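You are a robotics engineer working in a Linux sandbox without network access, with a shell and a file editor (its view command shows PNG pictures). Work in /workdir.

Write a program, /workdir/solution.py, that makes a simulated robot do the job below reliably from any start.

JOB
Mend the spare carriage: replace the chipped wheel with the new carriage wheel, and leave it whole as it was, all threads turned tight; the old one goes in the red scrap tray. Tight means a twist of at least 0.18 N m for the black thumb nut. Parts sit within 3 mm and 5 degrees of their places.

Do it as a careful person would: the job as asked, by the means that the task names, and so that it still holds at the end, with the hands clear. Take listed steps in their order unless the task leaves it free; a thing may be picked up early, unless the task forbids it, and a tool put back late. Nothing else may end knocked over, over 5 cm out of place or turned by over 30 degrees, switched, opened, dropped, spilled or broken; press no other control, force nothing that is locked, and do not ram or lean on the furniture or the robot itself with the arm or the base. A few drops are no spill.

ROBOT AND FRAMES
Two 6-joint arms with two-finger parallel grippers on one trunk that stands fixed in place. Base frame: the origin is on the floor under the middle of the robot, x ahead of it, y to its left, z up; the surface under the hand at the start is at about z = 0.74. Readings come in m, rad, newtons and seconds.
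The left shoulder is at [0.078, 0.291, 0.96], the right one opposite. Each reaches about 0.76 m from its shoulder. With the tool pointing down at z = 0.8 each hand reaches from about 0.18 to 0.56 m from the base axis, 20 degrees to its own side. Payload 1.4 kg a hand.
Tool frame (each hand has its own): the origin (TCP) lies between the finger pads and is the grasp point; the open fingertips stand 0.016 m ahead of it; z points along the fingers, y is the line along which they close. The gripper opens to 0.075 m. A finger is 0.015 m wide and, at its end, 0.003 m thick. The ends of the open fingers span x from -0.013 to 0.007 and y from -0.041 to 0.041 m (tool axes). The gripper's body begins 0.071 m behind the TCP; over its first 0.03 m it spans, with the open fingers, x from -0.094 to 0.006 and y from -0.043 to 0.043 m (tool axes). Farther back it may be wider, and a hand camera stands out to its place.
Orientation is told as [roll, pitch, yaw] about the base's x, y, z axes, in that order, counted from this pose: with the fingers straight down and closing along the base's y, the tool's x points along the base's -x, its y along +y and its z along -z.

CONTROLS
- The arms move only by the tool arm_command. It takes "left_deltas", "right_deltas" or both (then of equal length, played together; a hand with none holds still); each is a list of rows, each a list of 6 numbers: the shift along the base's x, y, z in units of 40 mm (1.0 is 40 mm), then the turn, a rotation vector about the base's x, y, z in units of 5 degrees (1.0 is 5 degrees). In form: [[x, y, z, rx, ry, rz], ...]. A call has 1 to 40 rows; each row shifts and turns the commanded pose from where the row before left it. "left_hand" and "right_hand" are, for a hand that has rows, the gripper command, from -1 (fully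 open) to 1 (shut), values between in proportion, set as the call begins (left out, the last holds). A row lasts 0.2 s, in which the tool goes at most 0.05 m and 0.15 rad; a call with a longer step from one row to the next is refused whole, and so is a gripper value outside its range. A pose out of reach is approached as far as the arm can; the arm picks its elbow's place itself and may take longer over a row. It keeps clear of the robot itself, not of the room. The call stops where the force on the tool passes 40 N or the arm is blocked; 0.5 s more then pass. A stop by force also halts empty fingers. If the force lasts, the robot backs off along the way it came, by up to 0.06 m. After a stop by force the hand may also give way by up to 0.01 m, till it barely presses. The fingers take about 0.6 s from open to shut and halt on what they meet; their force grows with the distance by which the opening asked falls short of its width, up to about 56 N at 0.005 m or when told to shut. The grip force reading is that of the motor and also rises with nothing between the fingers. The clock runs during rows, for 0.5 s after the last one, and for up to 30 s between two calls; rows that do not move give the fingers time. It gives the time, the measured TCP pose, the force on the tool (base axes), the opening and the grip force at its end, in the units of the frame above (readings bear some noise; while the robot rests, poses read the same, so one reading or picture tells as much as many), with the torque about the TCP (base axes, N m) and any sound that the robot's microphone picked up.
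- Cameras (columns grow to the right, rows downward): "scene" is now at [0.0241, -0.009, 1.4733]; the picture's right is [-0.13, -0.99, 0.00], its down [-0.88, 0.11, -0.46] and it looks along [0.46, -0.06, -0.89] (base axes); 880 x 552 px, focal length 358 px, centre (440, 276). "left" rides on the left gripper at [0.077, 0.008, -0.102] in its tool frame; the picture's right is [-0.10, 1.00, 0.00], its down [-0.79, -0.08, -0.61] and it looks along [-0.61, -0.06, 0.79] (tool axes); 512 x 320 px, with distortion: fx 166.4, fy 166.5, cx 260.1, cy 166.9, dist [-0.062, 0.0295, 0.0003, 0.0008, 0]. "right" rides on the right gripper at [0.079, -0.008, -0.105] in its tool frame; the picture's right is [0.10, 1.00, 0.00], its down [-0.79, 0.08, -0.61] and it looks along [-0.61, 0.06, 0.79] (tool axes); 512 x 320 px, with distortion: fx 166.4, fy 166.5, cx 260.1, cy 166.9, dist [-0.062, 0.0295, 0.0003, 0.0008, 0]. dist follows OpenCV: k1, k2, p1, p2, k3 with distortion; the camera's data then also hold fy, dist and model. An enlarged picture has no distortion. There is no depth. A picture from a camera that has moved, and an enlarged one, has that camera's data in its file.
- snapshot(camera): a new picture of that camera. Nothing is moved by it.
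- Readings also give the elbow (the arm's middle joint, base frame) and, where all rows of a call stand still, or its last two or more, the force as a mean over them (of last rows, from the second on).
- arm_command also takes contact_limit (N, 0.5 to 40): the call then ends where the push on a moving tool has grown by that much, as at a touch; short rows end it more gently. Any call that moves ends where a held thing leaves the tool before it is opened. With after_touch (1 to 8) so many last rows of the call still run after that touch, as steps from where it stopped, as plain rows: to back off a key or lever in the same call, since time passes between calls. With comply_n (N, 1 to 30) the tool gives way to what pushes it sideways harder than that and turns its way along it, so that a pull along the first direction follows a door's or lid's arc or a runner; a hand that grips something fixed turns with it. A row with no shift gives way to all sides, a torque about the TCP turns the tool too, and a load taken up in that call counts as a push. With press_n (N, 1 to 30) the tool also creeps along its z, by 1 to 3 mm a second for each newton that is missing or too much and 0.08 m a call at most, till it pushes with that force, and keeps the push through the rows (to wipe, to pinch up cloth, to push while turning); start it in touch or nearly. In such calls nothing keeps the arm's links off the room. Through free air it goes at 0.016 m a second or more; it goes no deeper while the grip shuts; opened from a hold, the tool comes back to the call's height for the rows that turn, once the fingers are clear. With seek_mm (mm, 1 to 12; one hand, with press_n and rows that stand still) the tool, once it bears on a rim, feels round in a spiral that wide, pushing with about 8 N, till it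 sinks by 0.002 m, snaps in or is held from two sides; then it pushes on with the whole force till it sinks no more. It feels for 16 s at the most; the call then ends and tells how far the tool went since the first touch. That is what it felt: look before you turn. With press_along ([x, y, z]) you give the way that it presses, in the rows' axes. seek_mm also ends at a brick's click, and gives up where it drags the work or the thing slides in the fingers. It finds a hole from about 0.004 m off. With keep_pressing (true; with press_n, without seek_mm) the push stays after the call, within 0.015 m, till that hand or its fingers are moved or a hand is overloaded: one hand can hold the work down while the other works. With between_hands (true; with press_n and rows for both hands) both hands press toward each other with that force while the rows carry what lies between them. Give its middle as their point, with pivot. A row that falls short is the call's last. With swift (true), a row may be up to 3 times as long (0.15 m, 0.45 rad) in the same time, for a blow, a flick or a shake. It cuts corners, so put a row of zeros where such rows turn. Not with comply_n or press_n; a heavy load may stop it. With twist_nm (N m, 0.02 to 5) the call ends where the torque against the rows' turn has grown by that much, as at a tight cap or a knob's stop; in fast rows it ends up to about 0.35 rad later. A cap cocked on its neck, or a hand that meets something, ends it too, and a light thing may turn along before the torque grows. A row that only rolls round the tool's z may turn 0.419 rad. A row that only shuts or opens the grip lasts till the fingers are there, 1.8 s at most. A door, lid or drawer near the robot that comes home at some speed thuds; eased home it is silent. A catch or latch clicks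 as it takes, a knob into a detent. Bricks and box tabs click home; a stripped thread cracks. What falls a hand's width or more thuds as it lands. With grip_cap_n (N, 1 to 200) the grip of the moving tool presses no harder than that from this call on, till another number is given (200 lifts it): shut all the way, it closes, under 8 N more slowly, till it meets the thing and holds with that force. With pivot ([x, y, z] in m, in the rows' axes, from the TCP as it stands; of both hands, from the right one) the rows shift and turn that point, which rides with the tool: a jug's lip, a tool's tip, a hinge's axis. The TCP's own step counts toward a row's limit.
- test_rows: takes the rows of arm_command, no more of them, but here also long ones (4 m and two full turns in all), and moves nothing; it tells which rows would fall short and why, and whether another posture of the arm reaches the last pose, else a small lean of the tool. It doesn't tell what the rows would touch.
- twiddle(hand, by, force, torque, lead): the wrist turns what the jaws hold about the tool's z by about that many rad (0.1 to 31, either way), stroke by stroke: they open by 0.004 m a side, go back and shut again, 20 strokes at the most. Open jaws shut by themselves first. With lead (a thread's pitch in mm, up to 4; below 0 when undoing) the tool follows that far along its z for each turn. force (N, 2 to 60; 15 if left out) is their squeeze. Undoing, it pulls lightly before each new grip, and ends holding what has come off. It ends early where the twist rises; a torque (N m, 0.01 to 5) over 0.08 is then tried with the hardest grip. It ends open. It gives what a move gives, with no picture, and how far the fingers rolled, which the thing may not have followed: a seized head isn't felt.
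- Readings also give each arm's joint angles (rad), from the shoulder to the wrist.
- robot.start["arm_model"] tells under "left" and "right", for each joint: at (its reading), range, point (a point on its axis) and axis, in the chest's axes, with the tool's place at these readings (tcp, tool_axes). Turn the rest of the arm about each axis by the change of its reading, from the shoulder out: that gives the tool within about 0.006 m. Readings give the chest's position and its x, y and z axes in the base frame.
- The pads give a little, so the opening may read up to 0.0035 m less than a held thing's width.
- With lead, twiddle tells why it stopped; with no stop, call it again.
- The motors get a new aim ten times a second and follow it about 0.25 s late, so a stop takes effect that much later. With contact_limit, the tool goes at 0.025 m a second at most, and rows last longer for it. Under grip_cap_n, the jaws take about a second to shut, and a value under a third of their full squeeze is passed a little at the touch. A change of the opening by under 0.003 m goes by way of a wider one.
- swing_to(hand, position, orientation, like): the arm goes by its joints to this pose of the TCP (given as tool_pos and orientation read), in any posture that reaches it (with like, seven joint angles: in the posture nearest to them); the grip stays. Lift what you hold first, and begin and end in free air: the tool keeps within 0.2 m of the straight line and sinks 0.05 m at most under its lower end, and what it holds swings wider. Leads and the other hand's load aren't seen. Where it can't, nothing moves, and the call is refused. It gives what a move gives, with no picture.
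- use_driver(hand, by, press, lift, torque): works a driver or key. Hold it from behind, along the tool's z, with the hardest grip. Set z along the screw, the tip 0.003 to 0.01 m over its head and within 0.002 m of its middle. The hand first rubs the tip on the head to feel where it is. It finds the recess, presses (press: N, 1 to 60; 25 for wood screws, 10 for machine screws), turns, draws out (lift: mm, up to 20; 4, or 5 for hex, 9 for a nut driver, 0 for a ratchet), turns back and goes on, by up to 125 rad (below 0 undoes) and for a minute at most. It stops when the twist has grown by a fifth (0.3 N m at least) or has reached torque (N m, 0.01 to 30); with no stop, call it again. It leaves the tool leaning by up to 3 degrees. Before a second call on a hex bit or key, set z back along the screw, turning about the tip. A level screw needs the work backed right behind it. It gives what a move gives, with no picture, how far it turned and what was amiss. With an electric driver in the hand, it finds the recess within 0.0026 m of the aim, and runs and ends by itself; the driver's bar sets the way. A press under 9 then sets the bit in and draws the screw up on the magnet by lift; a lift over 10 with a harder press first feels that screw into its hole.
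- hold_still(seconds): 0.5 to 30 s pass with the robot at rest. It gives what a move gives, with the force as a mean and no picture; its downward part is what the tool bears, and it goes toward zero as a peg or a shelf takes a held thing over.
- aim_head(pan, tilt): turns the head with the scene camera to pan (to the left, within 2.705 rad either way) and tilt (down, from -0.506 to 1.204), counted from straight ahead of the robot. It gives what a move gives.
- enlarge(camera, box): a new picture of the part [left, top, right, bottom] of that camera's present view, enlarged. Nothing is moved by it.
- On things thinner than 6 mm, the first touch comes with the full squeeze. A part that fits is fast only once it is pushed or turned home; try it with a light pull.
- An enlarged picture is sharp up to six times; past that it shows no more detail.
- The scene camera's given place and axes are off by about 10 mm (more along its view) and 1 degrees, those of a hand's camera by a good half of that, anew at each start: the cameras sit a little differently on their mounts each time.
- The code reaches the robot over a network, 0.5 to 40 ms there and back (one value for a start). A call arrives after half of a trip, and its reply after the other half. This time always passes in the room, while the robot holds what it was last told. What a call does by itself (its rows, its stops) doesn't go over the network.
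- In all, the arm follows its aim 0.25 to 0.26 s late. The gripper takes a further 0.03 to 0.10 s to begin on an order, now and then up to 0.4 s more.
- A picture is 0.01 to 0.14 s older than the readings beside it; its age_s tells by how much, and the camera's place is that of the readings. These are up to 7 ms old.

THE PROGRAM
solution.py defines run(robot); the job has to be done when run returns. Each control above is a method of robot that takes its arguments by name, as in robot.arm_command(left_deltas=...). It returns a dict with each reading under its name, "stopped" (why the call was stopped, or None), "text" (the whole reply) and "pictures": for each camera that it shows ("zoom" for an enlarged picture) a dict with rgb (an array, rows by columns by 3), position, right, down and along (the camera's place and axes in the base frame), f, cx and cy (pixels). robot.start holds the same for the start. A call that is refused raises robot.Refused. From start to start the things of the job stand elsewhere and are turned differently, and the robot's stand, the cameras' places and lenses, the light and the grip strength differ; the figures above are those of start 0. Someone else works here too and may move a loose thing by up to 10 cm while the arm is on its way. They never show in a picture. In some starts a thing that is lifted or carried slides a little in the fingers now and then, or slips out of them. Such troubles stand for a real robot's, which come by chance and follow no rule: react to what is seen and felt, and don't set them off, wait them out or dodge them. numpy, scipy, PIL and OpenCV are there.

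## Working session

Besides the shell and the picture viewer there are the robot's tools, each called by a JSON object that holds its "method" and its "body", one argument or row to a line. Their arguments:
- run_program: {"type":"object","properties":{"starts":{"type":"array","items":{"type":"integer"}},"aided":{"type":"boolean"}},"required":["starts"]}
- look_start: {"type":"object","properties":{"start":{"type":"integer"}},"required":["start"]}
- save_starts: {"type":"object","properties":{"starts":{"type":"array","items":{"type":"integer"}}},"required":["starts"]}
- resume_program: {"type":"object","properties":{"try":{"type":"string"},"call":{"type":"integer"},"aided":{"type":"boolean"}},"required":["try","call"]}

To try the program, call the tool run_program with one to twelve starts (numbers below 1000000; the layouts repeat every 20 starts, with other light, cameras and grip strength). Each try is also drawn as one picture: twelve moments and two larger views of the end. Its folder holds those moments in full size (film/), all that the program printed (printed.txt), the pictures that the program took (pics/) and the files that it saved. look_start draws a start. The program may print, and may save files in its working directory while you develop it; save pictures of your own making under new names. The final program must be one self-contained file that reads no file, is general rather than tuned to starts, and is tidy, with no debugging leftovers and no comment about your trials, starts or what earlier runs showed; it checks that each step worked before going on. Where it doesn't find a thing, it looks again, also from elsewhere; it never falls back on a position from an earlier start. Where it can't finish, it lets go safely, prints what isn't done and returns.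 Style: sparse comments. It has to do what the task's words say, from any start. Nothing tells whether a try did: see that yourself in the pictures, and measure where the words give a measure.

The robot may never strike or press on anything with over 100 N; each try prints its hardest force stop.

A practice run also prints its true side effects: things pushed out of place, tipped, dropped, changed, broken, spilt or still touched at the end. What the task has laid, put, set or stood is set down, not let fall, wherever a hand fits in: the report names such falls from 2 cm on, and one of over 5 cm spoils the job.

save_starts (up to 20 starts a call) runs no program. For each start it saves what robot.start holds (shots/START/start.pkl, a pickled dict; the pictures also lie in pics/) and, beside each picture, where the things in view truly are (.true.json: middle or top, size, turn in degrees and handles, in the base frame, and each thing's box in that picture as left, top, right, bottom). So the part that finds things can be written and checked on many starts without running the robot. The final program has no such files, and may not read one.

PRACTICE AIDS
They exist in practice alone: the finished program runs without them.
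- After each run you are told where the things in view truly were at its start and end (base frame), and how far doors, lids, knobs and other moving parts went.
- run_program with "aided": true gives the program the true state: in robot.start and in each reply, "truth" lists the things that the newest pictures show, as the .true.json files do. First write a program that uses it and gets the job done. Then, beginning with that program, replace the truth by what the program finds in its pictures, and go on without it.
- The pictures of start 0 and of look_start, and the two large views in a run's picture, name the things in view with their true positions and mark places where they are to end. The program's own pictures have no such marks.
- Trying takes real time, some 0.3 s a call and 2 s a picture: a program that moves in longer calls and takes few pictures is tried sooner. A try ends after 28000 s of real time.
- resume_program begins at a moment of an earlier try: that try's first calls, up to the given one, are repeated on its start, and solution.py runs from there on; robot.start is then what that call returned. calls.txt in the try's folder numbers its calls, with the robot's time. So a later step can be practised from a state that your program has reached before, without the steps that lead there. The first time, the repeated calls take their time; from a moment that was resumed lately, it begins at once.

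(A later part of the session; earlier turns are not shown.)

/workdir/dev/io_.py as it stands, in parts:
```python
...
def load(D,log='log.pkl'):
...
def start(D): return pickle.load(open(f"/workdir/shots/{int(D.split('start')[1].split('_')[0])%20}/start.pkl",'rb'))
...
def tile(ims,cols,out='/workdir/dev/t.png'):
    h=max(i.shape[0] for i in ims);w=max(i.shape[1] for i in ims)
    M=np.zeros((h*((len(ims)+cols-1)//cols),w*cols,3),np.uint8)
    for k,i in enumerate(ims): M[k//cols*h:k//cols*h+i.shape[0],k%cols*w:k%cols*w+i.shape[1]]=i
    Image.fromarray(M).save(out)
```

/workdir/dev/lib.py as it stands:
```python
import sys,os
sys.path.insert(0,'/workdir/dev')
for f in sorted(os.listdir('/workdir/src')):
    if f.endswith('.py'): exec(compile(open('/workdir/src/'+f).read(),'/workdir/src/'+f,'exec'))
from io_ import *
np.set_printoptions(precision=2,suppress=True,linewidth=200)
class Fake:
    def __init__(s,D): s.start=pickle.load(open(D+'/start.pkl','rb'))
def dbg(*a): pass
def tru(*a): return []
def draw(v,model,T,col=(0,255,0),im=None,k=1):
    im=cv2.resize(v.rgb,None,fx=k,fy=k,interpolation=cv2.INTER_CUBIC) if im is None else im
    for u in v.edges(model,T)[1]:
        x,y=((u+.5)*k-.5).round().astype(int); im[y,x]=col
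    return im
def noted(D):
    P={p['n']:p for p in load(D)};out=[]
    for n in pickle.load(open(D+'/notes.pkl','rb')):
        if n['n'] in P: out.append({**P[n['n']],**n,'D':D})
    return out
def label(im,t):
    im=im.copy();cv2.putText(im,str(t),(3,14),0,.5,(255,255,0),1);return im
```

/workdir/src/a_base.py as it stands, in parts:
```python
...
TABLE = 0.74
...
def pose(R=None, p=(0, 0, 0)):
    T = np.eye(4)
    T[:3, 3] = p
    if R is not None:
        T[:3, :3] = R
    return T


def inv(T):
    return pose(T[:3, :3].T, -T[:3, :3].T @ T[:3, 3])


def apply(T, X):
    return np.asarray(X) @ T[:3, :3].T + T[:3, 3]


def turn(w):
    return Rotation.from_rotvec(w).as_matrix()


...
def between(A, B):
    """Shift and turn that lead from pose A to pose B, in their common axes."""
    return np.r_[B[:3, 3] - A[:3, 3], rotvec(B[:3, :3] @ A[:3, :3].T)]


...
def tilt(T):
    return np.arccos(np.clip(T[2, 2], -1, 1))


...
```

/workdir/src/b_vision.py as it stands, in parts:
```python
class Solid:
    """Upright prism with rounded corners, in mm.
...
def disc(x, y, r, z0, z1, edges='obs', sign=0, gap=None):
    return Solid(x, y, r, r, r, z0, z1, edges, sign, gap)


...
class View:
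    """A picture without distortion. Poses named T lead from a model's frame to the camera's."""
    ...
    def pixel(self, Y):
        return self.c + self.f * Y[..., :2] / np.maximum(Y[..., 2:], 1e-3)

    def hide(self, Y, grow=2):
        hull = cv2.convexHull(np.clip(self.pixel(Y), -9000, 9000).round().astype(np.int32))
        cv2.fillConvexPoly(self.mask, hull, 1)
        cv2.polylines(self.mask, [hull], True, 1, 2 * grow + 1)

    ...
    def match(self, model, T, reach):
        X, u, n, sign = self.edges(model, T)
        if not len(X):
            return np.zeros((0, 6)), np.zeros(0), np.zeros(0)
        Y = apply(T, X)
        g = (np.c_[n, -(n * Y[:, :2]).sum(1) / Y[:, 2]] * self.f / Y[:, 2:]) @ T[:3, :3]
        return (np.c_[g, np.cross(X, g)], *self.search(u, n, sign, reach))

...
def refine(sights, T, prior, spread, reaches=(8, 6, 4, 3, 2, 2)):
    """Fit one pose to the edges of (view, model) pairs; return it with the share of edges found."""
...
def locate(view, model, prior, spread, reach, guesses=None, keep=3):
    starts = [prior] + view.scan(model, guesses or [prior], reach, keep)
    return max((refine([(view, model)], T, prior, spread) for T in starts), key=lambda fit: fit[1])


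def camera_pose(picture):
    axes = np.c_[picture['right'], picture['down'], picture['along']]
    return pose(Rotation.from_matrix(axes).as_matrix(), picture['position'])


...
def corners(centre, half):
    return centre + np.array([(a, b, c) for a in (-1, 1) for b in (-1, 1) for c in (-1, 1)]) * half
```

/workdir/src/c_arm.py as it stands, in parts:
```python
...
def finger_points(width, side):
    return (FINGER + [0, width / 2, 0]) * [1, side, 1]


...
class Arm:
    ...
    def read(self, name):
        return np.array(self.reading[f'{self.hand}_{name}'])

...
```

View /workdir/dev/t.png

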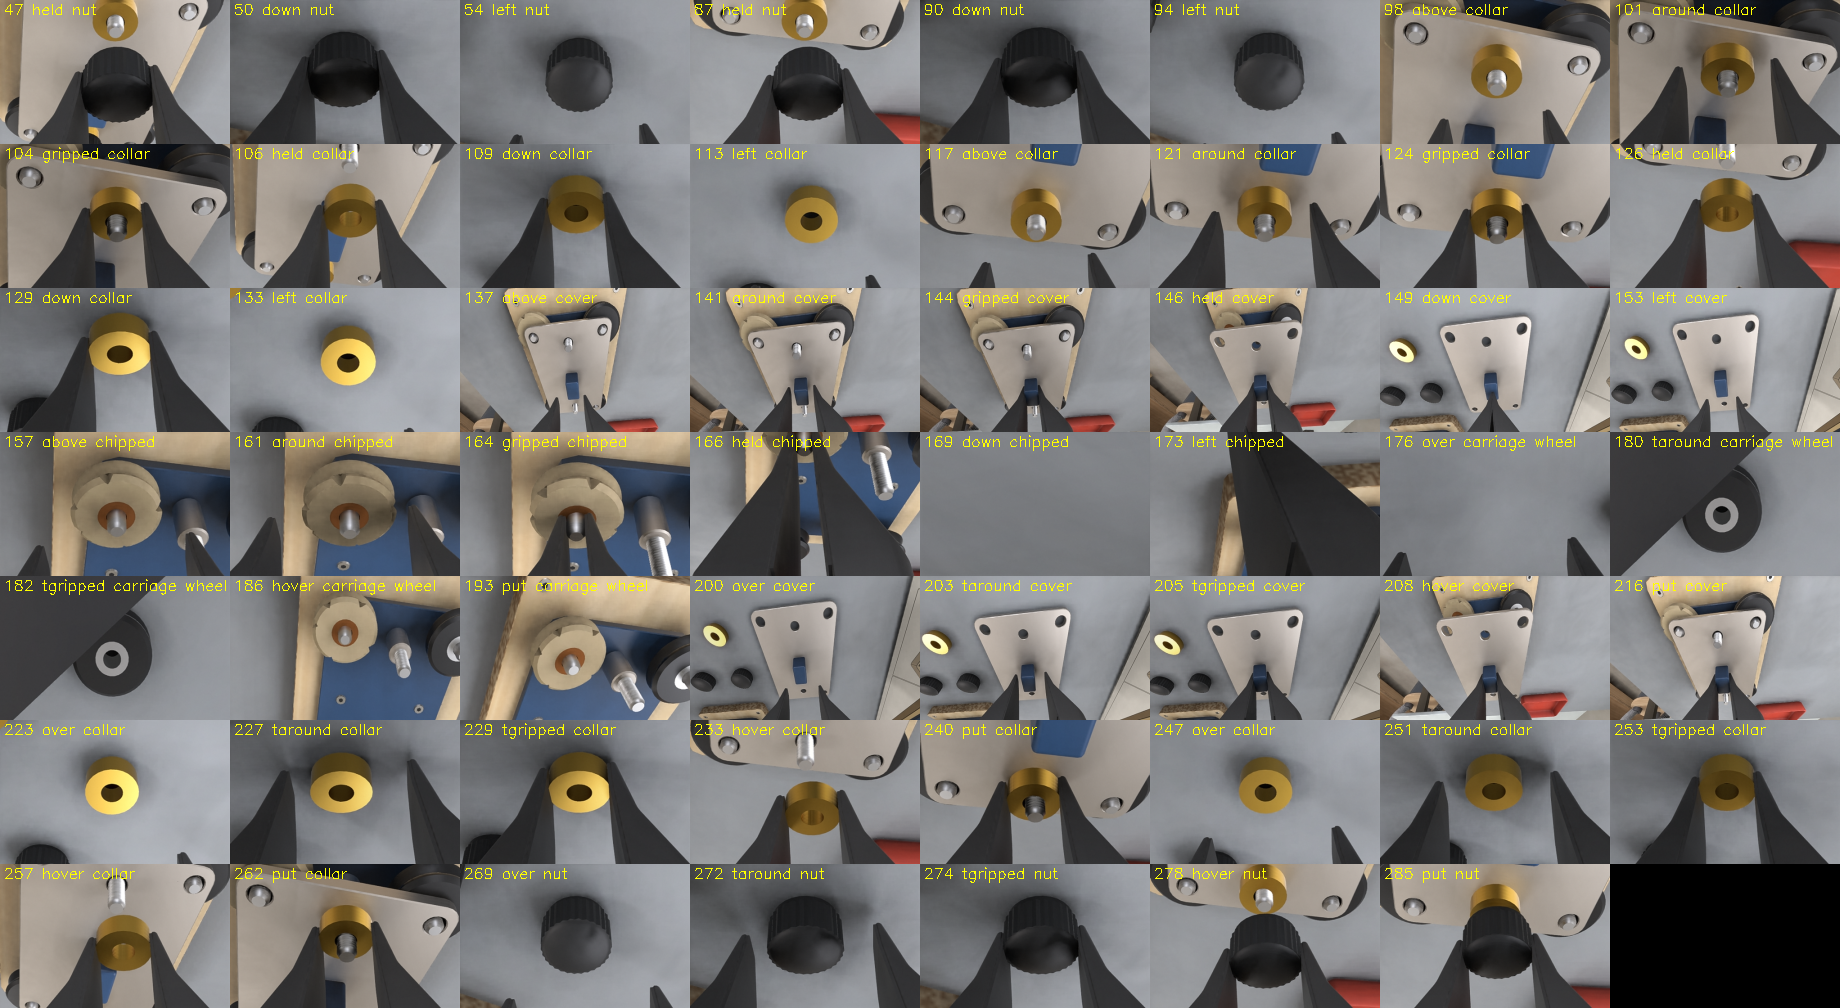

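```bash
cd /workdir && cat > src/b_z_shapes.py <<'E'
PINS = [(58 * a, 36 * b) for a in (-1, 1) for b in (-1, 1)]
STUDS = [(-50, 0), (50, 0)]
BASE = ([Solid(0, 0, 94.9, 65, 8, 0, 17.6, 't'), Solid(0, 0, 69.6, 45.7, 8, 17.6, 25.4, 'ob', 1)]
        + [disc(84 * a, 54 * b, r, 18.5, 18.5, 't', sign)
           for a in (-1, 1) for b in (-1, 1) for r, sign in ((3.5, 0), (1.3, 1))]
        + [disc(*p, 4, 25, 54, '') for p in PINS]
        + [disc(*p, r, 25, top, '') for p in STUDS for r, top in ((4, 70), (7, 46))])


def nut_shape(x=0, y=0, z=0):
    return [disc(x, y, 13.8, z + 1, z + 15.4, 'obs', 1)]


def collar_shape(x=0, y=0, z=0):
    return [disc(x, y, 10.84, z, z + 9), disc(x, y, 4.4, z + 9, z + 9, 't')]


def wheel_shape(x=0, y=0, z=0):
    return [disc(x, y, 19.3, z + 2, z + 12.1, 'ob'), disc(x, y, 8, z + 14, z + 14, 't')]


def plate_shape(x=0, y=0, z=0):
    return ([Solid(x, y, 67.9, 44.85, 8, z, z + 6, 'ob'), Solid(x, y, 13.7, 7.76, 2, z + 6, z + 28.8)]
            + [disc(x + a, y + b, 5.1, z + 6, z + 6, 't', 1) for a, b in PINS])


E
cat > dev/b3.py <<'E'
exec(open('dev/lib.py').read())
SH={'nut':nut_shape,'collar':collar_shape,'cover':plate_shape,'chipped':wheel_shape,'carriage wheel':wheel_shape}
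def handview(n):
    view=View(n['pic']);m=n['mount'];w=n['width']
    for side in (-1, 1):
        rim = apply(inv(m), finger_points(w, side))
        root = apply(inv(m), [(x, side * (w / 2 + y), -0.06) for x in (0.007, -0.07) for y in (0.002, 0.026)])
        view.hide(rim[1:6]);view.hide(np.vstack([rim[[0, 1, 5, 6]], root]))
    view.hide(apply(inv(m), corners([-0.044, 0, -0.068], [0.05, 0.06, 0.008])))
    return view
if __name__=='__main__':
  name=sys.argv[1];ims=[]
  for D in sorted(glob.glob('runs/010*')):
    for n in noted(D):
        if not n['tag'].endswith(name) or n['tag'].split()[0] not in sys.argv[2].split(','): continue
        v=handview(n);cam=n['tool']@n['mount'];M=SH[name]()
        h={'nut':.0083,'collar':.0045,'cover':.015}.get(name,.007)
        tr=[np.array(t['centre'])-[0,0,h] for t in n['truth'] if name in t['name'] and 'centre' in t]
        if not tr: continue
        P=min(tr,key=lambda t:np.linalg.norm(t-n['P']))
        if np.linalg.norm(P-n['P'])>.02: continue
        X=pose(turn([0,0,-np.pi/4]),P)
        T,q=locate(v,M,inv(cam)@X,[.01,.01,.01,.002,.002,.1],30)
        e=between(X,cam@T)*1000
        print(D[9:],n['n'],n['tag'],round(q,2),e[:3])
        ims.append(label(draw(v,M,T)[:,96:416],f"{n['n']} {q:.2f}"))
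  tile(ims[:24],6)
E
python3 dev/b3.py nut left,over,held,down
```

```text
start0 47 held nut 0.76 [-0.12 -0.69 -0.66]
start0 50 down nut 0.73 [-0.64  0.92 -3.23]
start0 54 left nut 0.68 [ 0.51  1.3  -1.28]
start0 88 held nut 0.78 [ 0.32 -0.73 -0.56]
start0 91 down nut 0.81 [-0.79  3.22 -4.34]
start0 95 left nut 0.66 [ 0.12  3.23 -1.68]
start14 49 held nut 0.84 [ 1.04 -0.92  0.03]
start14 52 down nut 0.79 [ 0.58  1.12 -3.15]
start14 56 left nut 0.6 [ 1.33  0.71 -1.59]
start14 94 held nut 0.73 [ 0.13 -0.09 -0.52]
start14 97 down nut 0.73 [ 0.   -0.06 -2.99]
start14 101 left nut 0.65 [ 0.99  0.43 -0.85]
start15 47 held nut 0.78 [ 0.43 -0.64 -0.37]
start15 50 down nut 0.82 [ 0.38  0.33 -2.96]
start15 54 left nut 0.65 [ 1.13  0.62 -2.52]
start15 90 held nut 0.78 [ 0.26 -0.66 -1.4 ]
start15 93 down nut 0.8 [-1.67  1.92 -3.94]
start15 97 left nut 0.64 [-0.88  1.92 -3.08]
start17 103 held nut 0.74 [-0.49  0.24 -0.25]
start17 106 down nut 0.74 [ 0.04  2.88 -1.93]
start17 110 left nut 0.66 [ 0.64  1.86 -1.  ]
start18 47 held nut 0.77 [ 0.09 -0.18 -1.07]
start18 50 down nut 0.76 [ 1.37  1.14 -1.83]
start18 54 left nut 0.66 [ 2.2   1.28 -2.28]
start18 87 held nut 0.77 [ 0.47 -0.99 -0.93]
start18 90 down nut 0.8 [ 0.51  2.8  -3.47]
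start18 94 left nut 0.62 [ 1.4   2.49 -2.81]
start18 269 over nut 0.63 [ 0.41  1.8  -2.09]
start4 46 held nut 0.77 [ 0.72 -0.39 -0.12]
start4 49 down nut 0.77 [-0.47  0.15 -1.52]
start4 53 left nut 0.66 [ 1.69  0.29 -1.24]
start4 93 held nut 0.61 [ 1.4  -0.55 -1.44]
start4 96 down nut 0.0 [-0.05 -0.24  0.19]
start4 100 left nut 0.0 [ 2.63 -1.12  1.37]
```

View /workdir/dev/t.png

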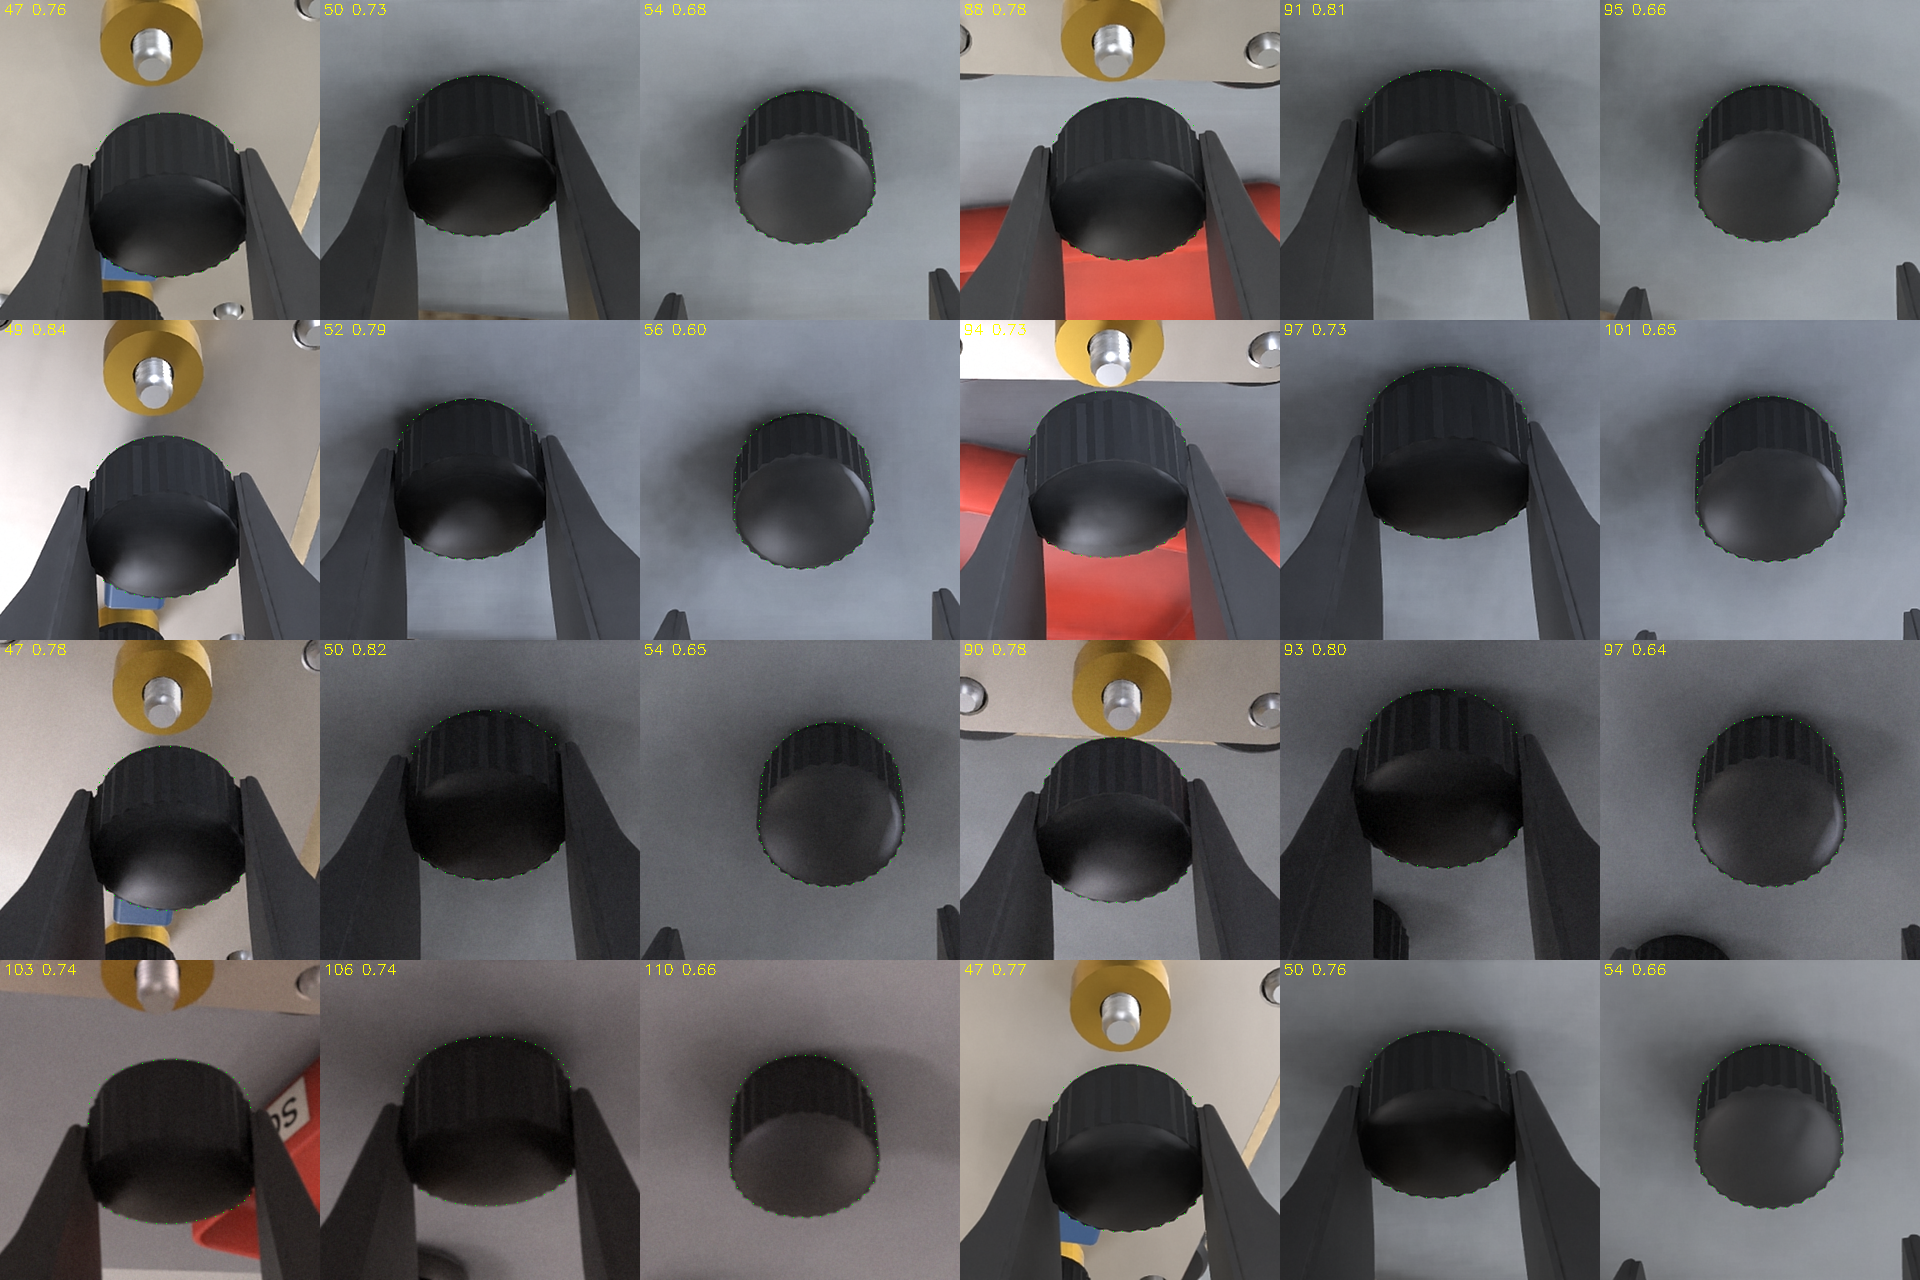

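```bash
cd /workdir && cat > dev/b4.py <<'E'
__name__='x'
exec(open('dev/b3.py').read())
from scipy.optimize import minimize
def data(name,tags):
  out=[]
  for D in sorted(glob.glob('runs/01[01]*')):
    for n in noted(D):
        if not n['tag'].endswith(name) or n['tag'].split()[0] not in tags.split(','): continue
        v=handview(n);cam=n['tool']@n['mount'];M=SH[name]()
        h={'nut':.0083,'collar':.0045,'cover':.015}.get(name,.007)
        tr=[np.array(t['centre'])-[0,0,h] for t in n['truth'] if name in t['name'] and 'centre' in t]
        if not tr: continue
        P=min(tr,key=lambda t:np.linalg.norm(t-n['P']))
        if np.linalg.norm(P-n['P'])>.02: continue
        X=pose(turn([0,0,-np.pi/4]),P)
        T,q=locate(v,M,inv(cam)@X,[.01,.01,.01,.002,.002,.1],30)
        if q>.3: out.append((v,cam,X,T,n))
  return out
def rep(M,d,tag='',tl=.002):
    R=[]
    for v,cam,X,T,n in d:
        T,q=refine([(v,M)],T,inv(cam)@X,[.01,.01,.01,tl,tl,.1],(4,3,3,2))
        J,o,w=v.match(M,T,3)
        e=between(inv(cam)@X,T)[:3]@(T[:3,3]/np.linalg.norm(T[:3,3]))
        R.append([q,np.sqrt((w*np.minimum(o*o,6)).sum()/w.sum()),e*1000,np.degrees(tilt(cam@T))])
    R=np.array(R);print(tag,len(R),'q %.2f min %.2f rms %.2f depth %.2f sd %.2f tilt %.1f max %.1f'%(R[:,0].mean(),R[:,0].min(),R[:,1].mean(),R[:,2].mean(),R[:,2].std(),R[:,3].mean(),R[:,3].max()))
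if sys.argv[1]=='nut':
  d=data('nut','left,over');h=data('nut','held,hover')
  for r,z0,z1 in ((13.8,1,15.4),(13.6,0,15),(13.6,0,16),(13.6,0,14),(13.6,0,13),(13.6,1,16)):
    M=[disc(0,0,r,z0,z1,'obs',1)];rep(M,d,(r,z0,z1));rep(M,h,'  held')
if sys.argv[1]=='rest':
  for name in ('collar','cover','chipped','carriage wheel'):
    for tags in ('left,over','above','held,hover','gripped,tgripped'):
        d=data(name,tags)
        if d: rep(SH[name](),d,name+' '+tags);rep(SH[name](),d,'    free tilt',.1)
E
python3 dev/b4.py nut & python3 dev/b4.py rest > /tmp/r; wait; cat /tmp/r
```

```text
(13.8, 1, 15.4) 11 q 0.64 min 0.60 rms 1.27 depth 1.66 sd 0.74 tilt 0.0 max 0.0
  held 24 q 0.73 min 0.52 rms 1.06 depth 0.74 sd 0.57 tilt 0.0 max 0.0
(13.6, 0, 15) 11 q 0.63 min 0.53 rms 1.40 depth 1.21 sd 0.57 tilt 0.0 max 0.0
  held 24 q 0.76 min 0.46 rms 0.96 depth 0.63 sd 1.10 tilt 0.0 max 0.0
(13.6, 0, 16) 11 q 0.57 min 0.50 rms 1.18 depth 4.73 sd 0.46 tilt 0.0 max 0.0
  held 24 q 0.78 min 0.44 rms 0.87 depth 4.35 sd 0.96 tilt 0.0 max 0.0
(13.6, 0, 14) 11 q 0.66 min 0.63 rms 1.19 depth -2.43 sd 0.79 tilt 0.0 max 0.0
  held 24 q 0.62 min 0.38 rms 1.12 depth -0.63 sd 2.66 tilt 0.0 max 0.0
(13.6, 0, 13) 11 q 0.80 min 0.73 rms 0.95 depth -5.96 sd 0.91 tilt 0.0 max 0.0
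  held 24 q 0.42 min 0.20 rms 1.04 depth 4.83 sd 4.14 tilt 0.0 max 0.0
(13.6, 1, 16) 11 q 0.63 min 0.54 rms 1.41 depth 2.02 sd 0.57 tilt 0.0 max 0.0
  held 24 q 0.76 min 0.49 rms 0.99 depth 1.61 sd 0.36 tilt 0.0 max 0.0
collar left,over 15 q 0.95 min 0.92 rms 0.45 depth -2.57 sd 0.93 tilt 0.0 max 0.0
    free tilt 15 q 0.96 min 0.92 rms 0.44 depth -2.52 sd 0.91 tilt 0.4 max 0.7
collar above 12 q 0.89 min 0.85 rms 0.68 depth -2.20 sd 0.39 tilt 0.0 max 0.0
    free tilt 12 q 0.89 min 0.85 rms 0.63 depth -2.09 sd 0.41 tilt 0.8 max 1.3
collar held,hover 14 q 0.95 min 0.88 rms 0.33 depth -1.94 sd 0.54 tilt 0.0 max 0.0
    free tilt 14 q 0.95 min 0.86 rms 0.29 depth -1.88 sd 0.55 tilt 0.5 max 1.1
collar gripped,tgripped 17 q 0.88 min 0.59 rms 0.61 depth -1.49 sd 0.51 tilt 0.0 max 0.0
    free tilt 17 q 0.88 min 0.61 rms 0.58 depth -1.24 sd 0.50 tilt 0.7 max 1.0
cover left,over 10 q 0.89 min 0.82 rms 0.77 depth 0.93 sd 0.85 tilt 0.1 max 0.2
    free tilt 10 q 0.90 min 0.88 rms 0.72 depth 0.65 sd 0.92 tilt 0.9 max 1.3
cover above 6 q 0.93 min 0.88 rms 0.62 depth 0.38 sd 0.25 tilt 0.1 max 0.1
    free tilt 6 q 0.93 min 0.88 rms 0.60 depth 0.38 sd 0.24 tilt 0.4 max 0.6
cover held,hover 10 q 0.87 min 0.79 rms 0.75 depth -0.38 sd 0.83 tilt 0.1 max 0.1
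    free tilt 10 q 0.92 min 0.85 rms 0.60 depth -0.31 sd 0.79 tilt 1.1 max 1.5
cover gripped,tgripped 10 q 0.85 min 0.70 rms 0.79 depth 1.10 sd 1.03 tilt 0.1 max 0.1
    free tilt 10 q 0.86 min 0.79 rms 0.73 depth 1.07 sd 1.03 tilt 0.6 max 1.3
chipped left,over 2 q 0.93 min 0.91 rms 0.67 depth -1.62 sd 0.22 tilt 0.0 max 0.0
    free tilt 2 q 0.94 min 0.93 rms 0.59 depth -2.02 sd 0.24 tilt 0.8 max 0.9
chipped above 6 q 0.88 min 0.84 rms 0.58 depth -1.28 sd 0.21 tilt 0.0 max 0.1
    free tilt 6 q 0.88 min 0.82 rms 0.56 depth -1.61 sd 0.20 tilt 0.6 max 0.8
chipped held,hover 5 q 0.90 min 0.78 rms 0.70 depth -0.93 sd 0.73 tilt 0.0 max 0.0
    free tilt 5 q 0.90 min 0.84 rms 0.63 depth -1.77 sd 0.35 tilt 1.3 max 2.4
chipped gripped,tgripped 6 q 0.88 min 0.79 rms 0.65 depth -1.12 sd 0.20 tilt 0.0 max 0.0
    free tilt 6 q 0.88 min 0.81 rms 0.66 depth -1.27 sd 0.14 tilt 0.3 max 0.4
carriage wheel left,over 3 q 0.97 min 0.92 rms 0.41 depth -0.62 sd 0.50 tilt 0.0 max 0.0
    free tilt 3 q 0.99 min 0.98 rms 0.31 depth -0.80 sd 0.52 tilt 0.6 max 0.7
carriage wheel held,hover 3 q 0.93 min 0.85 rms 0.60 depth -0.18 sd 0.48 tilt 0.0 max 0.0
    free tilt 3 q 0.97 min 0.96 rms 0.47 depth -0.70 sd 0.38 tilt 0.8 max 1.7
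carriage wheel gripped,tgripped 4 q 0.86 min 0.77 rms 0.46 depth -1.31 sd 0.84 tilt 0.0 max 0.0
    free tilt 4 q 0.86 min 0.77 rms 0.42 depth -1.44 sd 0.97 tilt 0.6 max 1.0
```

```bash
cd /workdir && cat >> dev/b4.py <<'E'
if sys.argv[1]=='nut2':
  d=data('nut','left,over');h=data('nut','held,hover')
  for r,z0,z1 in ((13.9,1,15),(14,1,15),(14,1.5,15),(13.9,1.5,15.4),(14.1,1.5,15.2),(14,2,15.4)):
    M=[disc(0,0,r,z0,z1,'obs',1)];rep(M,d,(r,z0,z1));rep(M,h,'  held')
  for r,z0,z1,rs in ((13.6,0,15.3,13.95),(13.5,0,15.5,13.95),(13.4,0,15.8,13.95),(13.3,0,16,13.95),(13.2,0,16.2,13.9),(13.,0,16.5,13.9)):
    M=[disc(0,0,r,z0,z1,'ob',1),disc(0,0,rs,2,14,'s',1)];M[1].hides=False;rep(M,d,(r,z0,z1,rs));rep(M,h,'  held');rep(M,d,'  tilt',.1)
E
python3 dev/b4.py nut2
```

```text
(13.9, 1, 15) 11 q 0.71 min 0.63 rms 1.07 depth 1.13 sd 0.85 tilt 0.0 max 0.0
  held 24 q 0.72 min 0.53 rms 1.09 depth 0.04 sd 0.66 tilt 0.0 max 0.0
(14, 1, 15) 11 q 0.73 min 0.64 rms 1.05 depth 2.02 sd 0.87 tilt 0.0 max 0.0
  held 24 q 0.71 min 0.53 rms 1.10 depth 0.73 sd 0.70 tilt 0.0 max 0.0
(14, 1.5, 15) 11 q 0.79 min 0.69 rms 0.96 depth 0.58 sd 0.89 tilt 0.0 max 0.0
  held 24 q 0.68 min 0.50 rms 1.14 depth -0.71 sd 0.96 tilt 0.0 max 0.0
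(13.9, 1.5, 15.4) 11 q 0.73 min 0.64 rms 1.05 depth 1.15 sd 0.89 tilt 0.0 max 0.0
  held 24 q 0.71 min 0.51 rms 1.11 depth 0.04 sd 0.69 tilt 0.0 max 0.0
(14.1, 1.5, 15.2) 11 q 0.78 min 0.69 rms 0.98 depth 2.17 sd 0.91 tilt 0.0 max 0.0
  held 24 q 0.69 min 0.50 rms 1.13 depth 0.70 sd 0.92 tilt 0.0 max 0.0
(14, 2, 15.4) 11 q 0.80 min 0.73 rms 0.96 depth 0.70 sd 0.86 tilt 0.0 max 0.0
  held 24 q 0.68 min 0.42 rms 1.14 depth -0.60 sd 0.97 tilt 0.0 max 0.0
(13.6, 0, 15.3, 13.95) 11 q 0.78 min 0.68 rms 1.01 depth 2.29 sd 0.54 tilt 0.0 max 0.0
  held 24 q 0.80 min 0.56 rms 0.88 depth 2.05 sd 0.31 tilt 0.0 max 0.0
  tilt 11 q 0.80 min 0.73 rms 0.97 depth 1.76 sd 0.50 tilt 1.9 max 3.2
(13.5, 0, 15.5, 13.95) 11 q 0.72 min 0.63 rms 1.07 depth 1.92 sd 0.70 tilt 0.0 max 0.0
  held 24 q 0.81 min 0.53 rms 0.87 depth 2.08 sd 0.29 tilt 0.0 max 0.0
  tilt 11 q 0.78 min 0.73 rms 1.02 depth 0.71 sd 1.15 tilt 3.3 max 4.4
(13.4, 0, 15.8, 13.95) 11 q 0.61 min 0.50 rms 1.22 depth 1.72 sd 0.61 tilt 0.0 max 0.0
  held 24 q 0.82 min 0.52 rms 0.85 depth 2.51 sd 0.35 tilt 0.0 max 0.0
  tilt 11 q 0.73 min 0.67 rms 1.10 depth 0.11 sd 1.05 tilt 4.8 max 6.4
(13.3, 0, 16, 13.95) 11 q 0.65 min 0.57 rms 1.20 depth 1.38 sd 0.54 tilt 0.0 max 0.0
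  held 24 q 0.83 min 0.55 rms 0.84 depth 2.54 sd 0.37 tilt 0.0 max 0.0
  tilt 11 q 0.75 min 0.64 rms 1.05 depth -0.21 sd 0.98 tilt 5.5 max 7.3
(13.2, 0, 16.2, 13.9) 11 q 0.62 min 0.55 rms 1.26 depth 1.15 sd 0.53 tilt 0.0 max 0.0
  held 24 q 0.82 min 0.55 rms 0.85 depth 2.45 sd 0.85 tilt 0.0 max 0.0
  tilt 11 q 0.73 min 0.62 rms 1.08 depth -0.65 sd 1.11 tilt 5.9 max 7.7
(13.0, 0, 16.5, 13.9) 11 q 0.66 min 0.57 rms 1.19 depth 0.04 sd 0.56 tilt 0.0 max 0.0
  held 24 q 0.79 min 0.54 rms 0.92 depth 2.20 sd 0.48 tilt 0.0 max 0.0
  tilt 11 q 0.76 min 0.69 rms 1.02 depth -0.99 sd 0.83 tilt 5.7 max 7.0
```

```bash
cd /workdir && cat >> dev/b4.py <<'E'
if sys.argv[1]=='nut3':
  d=data('nut','left,over');h=data('nut','held,hover')
  for rb,z0,rt,z1 in ((13.3,0,13.8,14.5),(13.6,0,13.8,14.3),(13.0,0,13.8,15),(13.3,0.3,13.8,15),(13.8,0.3,13.3,15),(13.8,0,13.0,15)):
    M=[disc(0,0,rb,z0,5,'b',1),disc(0,0,rt,5,z1,'o',1),disc(0,0,13.8,2,13,'s',1)]
    for m in M:m.hides=False
    rep(M,d,(rb,z0,rt,z1));rep(M,h,'  held');rep(M,d,'  tilt',.1)
E
python3 dev/b4.py nut3
```

```text
(13.3, 0, 13.8, 14.5) 11 q 0.83 min 0.72 rms 0.84 depth -1.15 sd 0.66 tilt 0.0 max 0.0
  held 24 q 0.83 min 0.64 rms 0.83 depth -1.33 sd 0.39 tilt 0.0 max 0.0
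  tilt 11 q 0.83 min 0.72 rms 0.89 depth -1.21 sd 0.82 tilt 1.1 max 2.2
(13.6, 0, 13.8, 14.3) 11 q 0.72 min 0.66 rms 1.00 depth -0.40 sd 0.69 tilt 0.0 max 0.0
  held 24 q 0.76 min 0.59 rms 0.98 depth -0.98 sd 0.47 tilt 0.0 max 0.0
  tilt 11 q 0.75 min 0.70 rms 1.01 depth -0.33 sd 0.72 tilt 1.0 max 1.7
(13.0, 0, 13.8, 15) 11 q 0.86 min 0.76 rms 0.83 depth -0.84 sd 0.56 tilt 0.0 max 0.0
  held 24 q 0.88 min 0.51 rms 0.71 depth -0.59 sd 0.31 tilt 0.0 max 0.0
  tilt 11 q 0.84 min 0.73 rms 0.85 depth -0.91 sd 0.64 tilt 1.2 max 2.0
(13.3, 0.3, 13.8, 15) 11 q 0.79 min 0.70 rms 0.92 depth -0.17 sd 0.62 tilt 0.0 max 0.0
  held 24 q 0.84 min 0.64 rms 0.81 depth -0.42 sd 0.37 tilt 0.0 max 0.0
  tilt 11 q 0.79 min 0.69 rms 0.94 depth -0.37 sd 0.69 tilt 1.1 max 2.3
(13.8, 0.3, 13.3, 15) 11 q 0.59 min 0.50 rms 1.28 depth -0.26 sd 0.69 tilt 0.0 max 0.0
  held 24 q 0.70 min 0.52 rms 1.13 depth -0.25 sd 0.42 tilt 0.0 max 0.0
  tilt 11 q 0.68 min 0.59 rms 1.17 depth -1.68 sd 1.85 tilt 3.8 max 5.1
(13.8, 0, 13.0, 15) 11 q 0.59 min 0.51 rms 1.33 depth -1.18 sd 1.24 tilt 0.0 max 0.0
  held 24 q 0.65 min 0.42 rms 1.18 depth -0.54 sd 0.76 tilt 0.0 max 0.0
  tilt 11 q 0.64 min 0.57 rms 1.17 depth -0.76 sd 1.68 tilt 3.9 max 7.1
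```

```bash
cd /workdir && cat > dev/b5.py <<'E'
exec(open('dev/lib.py').read())
ims=[]
for D in ['runs/009_start9','runs/011_start20','runs/010_start2','runs/010_start17']:
    p=[p for p in load(D) if p['cam']=='scene' and p['name']=='enlarge'][0]
    t=[t for t in p['truth'] if 'tray' in t['name'] and 'centre' in t][0]
    v=View(p['pic']);cam=camera_pose(p['pic'])
    X=pose(turn([0,0,np.radians(t['yaw'])]),np.r_[t['centre'][:2],TABLE])
    M=[Solid(0,0,55,65,9,27,30,'o'),Solid(0,0,52,62,9,0,27,'b')]
    T,q=locate(v,M,inv(cam)@X,[.05,.05,.01,.01,.01,.1],40);print(q,between(X,cam@T)*1000)
    u=(v.pixel(T[:3,3])*3).astype(int)
    ims.append(draw(v,M,T,k=3)[u[1]-220:u[1]+180,u[0]-220:u[0]+220])
tile(ims,4)
s=pickle.load(open('runs/010_start0/start.pkl','rb'));print(s['arm_model']['left'])
E
python3 dev/b5.py
```

```text
Traceback (most recent call last):
  File "/workdir/dev/b5.py", line 5, in <module>
    t=[t for t in p['truth'] if 'tray' in t['name'] and 'centre' in t][0]
      ~~~~~~~~~~~~~~~~~~~~~~~~~~~~~~~~~~~~~~~~~~~~~~~~~~~~~~~~~~~~~~~~^^^
IndexError: list index out of range
```

View /workdir/dev/t.png

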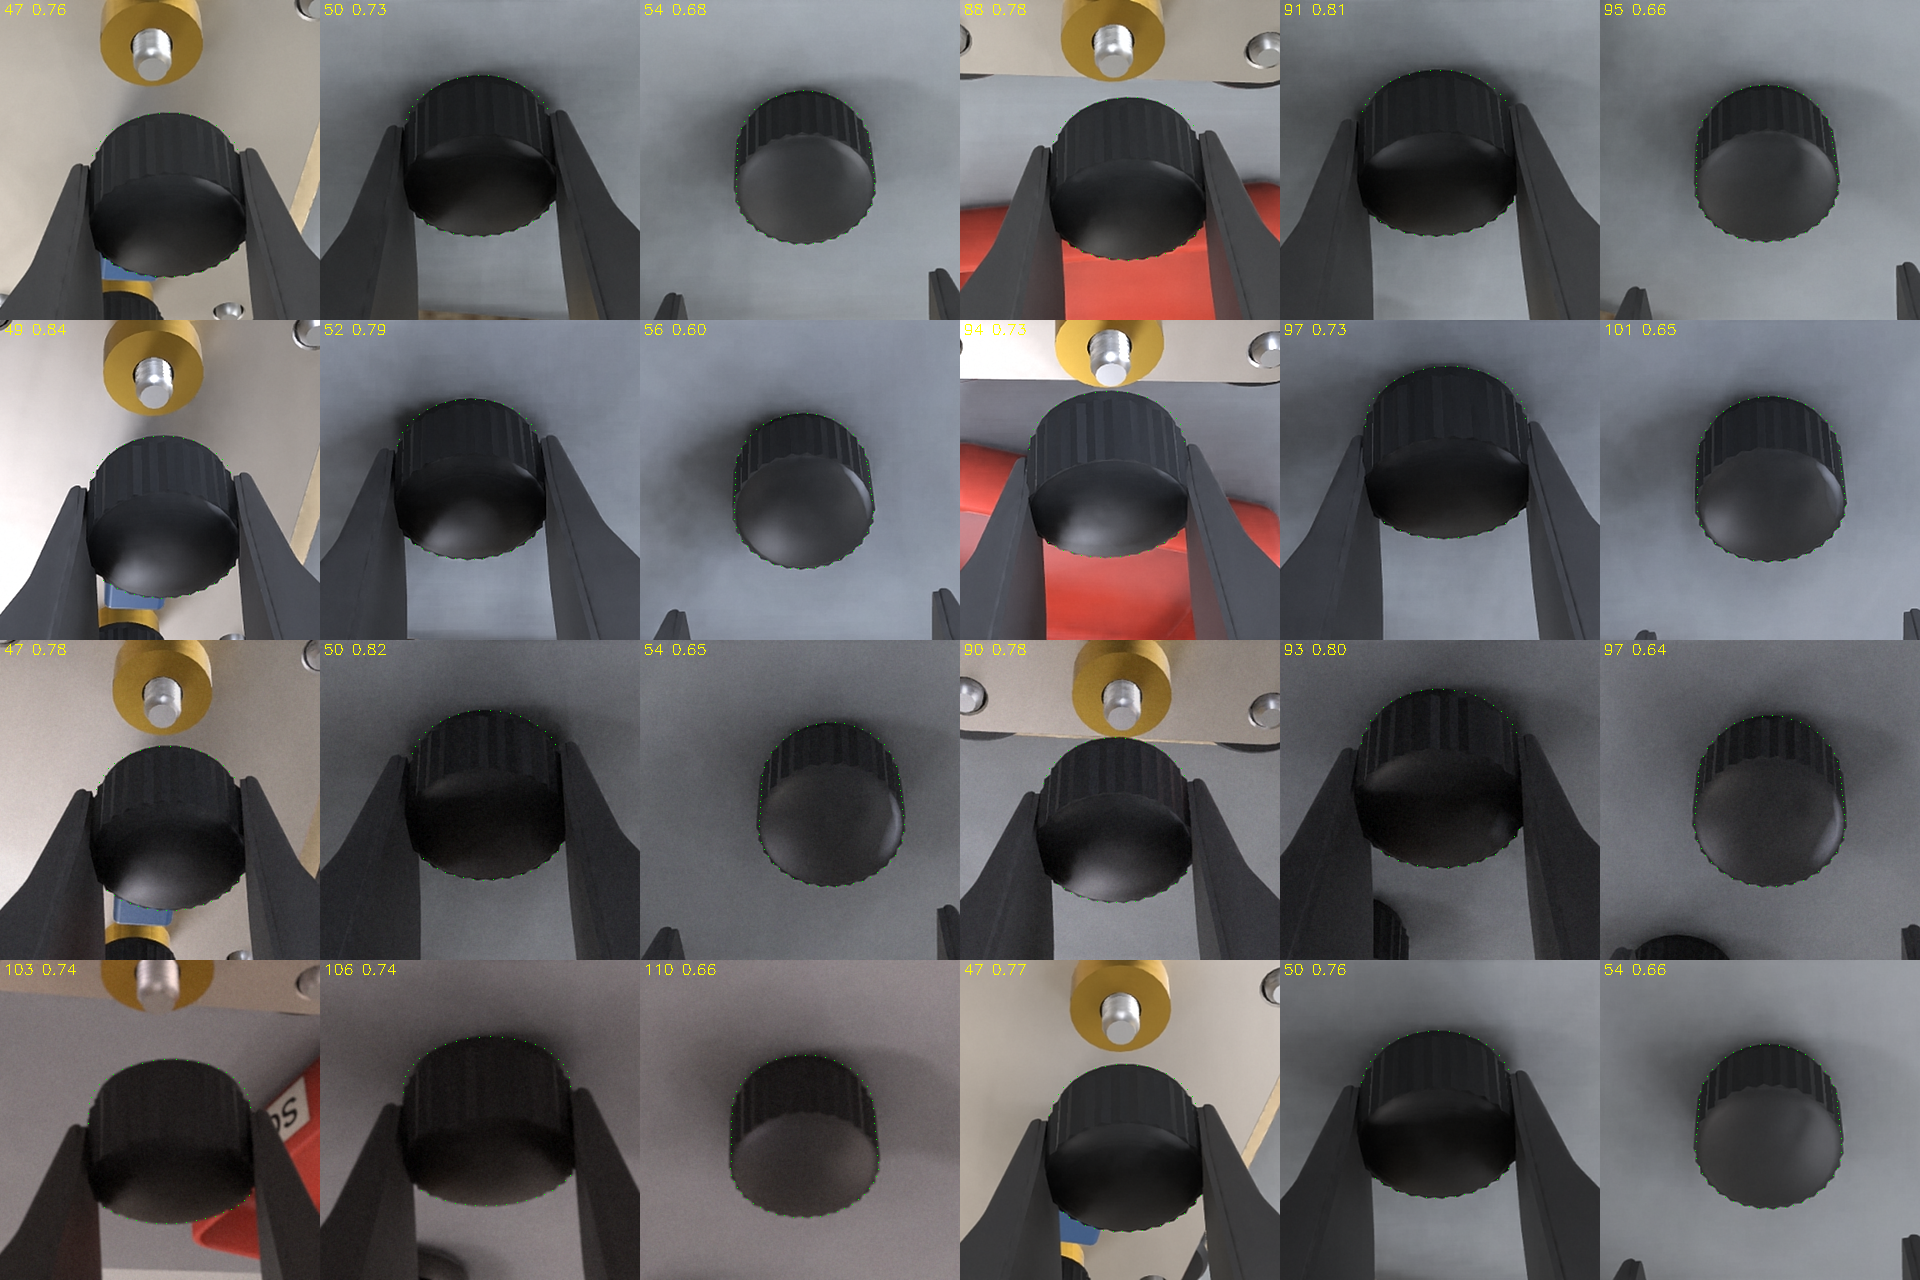

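```bash
cd /workdir && cat >> dev/lib.py <<'E'
def truth0(D,name):
    s=int(D.split('start')[1].split('_')[0])%20
    T=[t for f in glob.glob(f'/workdir/shots/{s}/pics/*.true.json') for t in json.load(open(f))['things']]
    T+=[t for l in pickle.load(open(D+'/log.pkl','rb'))[:12] for t in l[3].get('truth') or []]
    return [t for t in T if name in t['name'] and 'centre' in t]
E
sed -i "s/t=\[t for t in p\['truth'\].*/t=truth0(D,'tray')[0]/" dev/b5.py; python3 dev/b5.py
```

```text
0.9814814925193787 [-24.81   8.57  -7.57   0.32  19.58 -18.14]
0.9509202241897583 [-6.44  2.31  3.01 15.15 17.88 -1.52]
0.9691358208656311 [ -8.41  11.97  -9.34 -18.16  13.79  -2.16]
0.8501132726669312 [ 11.54   2.67 -21.28  24.87 -24.71  30.23]
{'at': [0.44733, 0.11257, 0.0, 1.68494, 1.3364, 1.56382, 0.4475], 'range': [[-2.58309, 3.01942], [-1.53589, 2.05949], [0.0, 0.0], [0.03491, 3.05433], [-1.53589, 1.53589], [0.03491, 3.10669], [-2.05949, 2.05949]], 'point': [[0.06, 0.3, -0.0409], [0.078, 0.2913, 0.0], [0.078, 0.2913, 0.0], [0.1048, 0.2785, 0.2623], [0.3322, 0.1694, 0.2657], [0.3683, 0.1521, 0.192], [0.3328, 0.1689, 0.1564]], 'axis': [[0.0, 0.0, -1.0], [0.4325, 0.9016, 0.0], [0.0, 0.0, 0.0], [0.4325, 0.9016, 0.0], [0.4325, 0.9016, 0.0], [0.9016, -0.4325, 0.0075], [-0.0037, 0.0096, 0.9999]], 'slides': [False, False, False, False, False, False, False], 'tcp': [0.2893, 0.1676, 0.0252], 'tool_axes': [[-1.0, -0.0002, -0.0037], [-0.0001, 1.0, -0.0096], [0.0037, -0.0096, -0.9999]]}
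```

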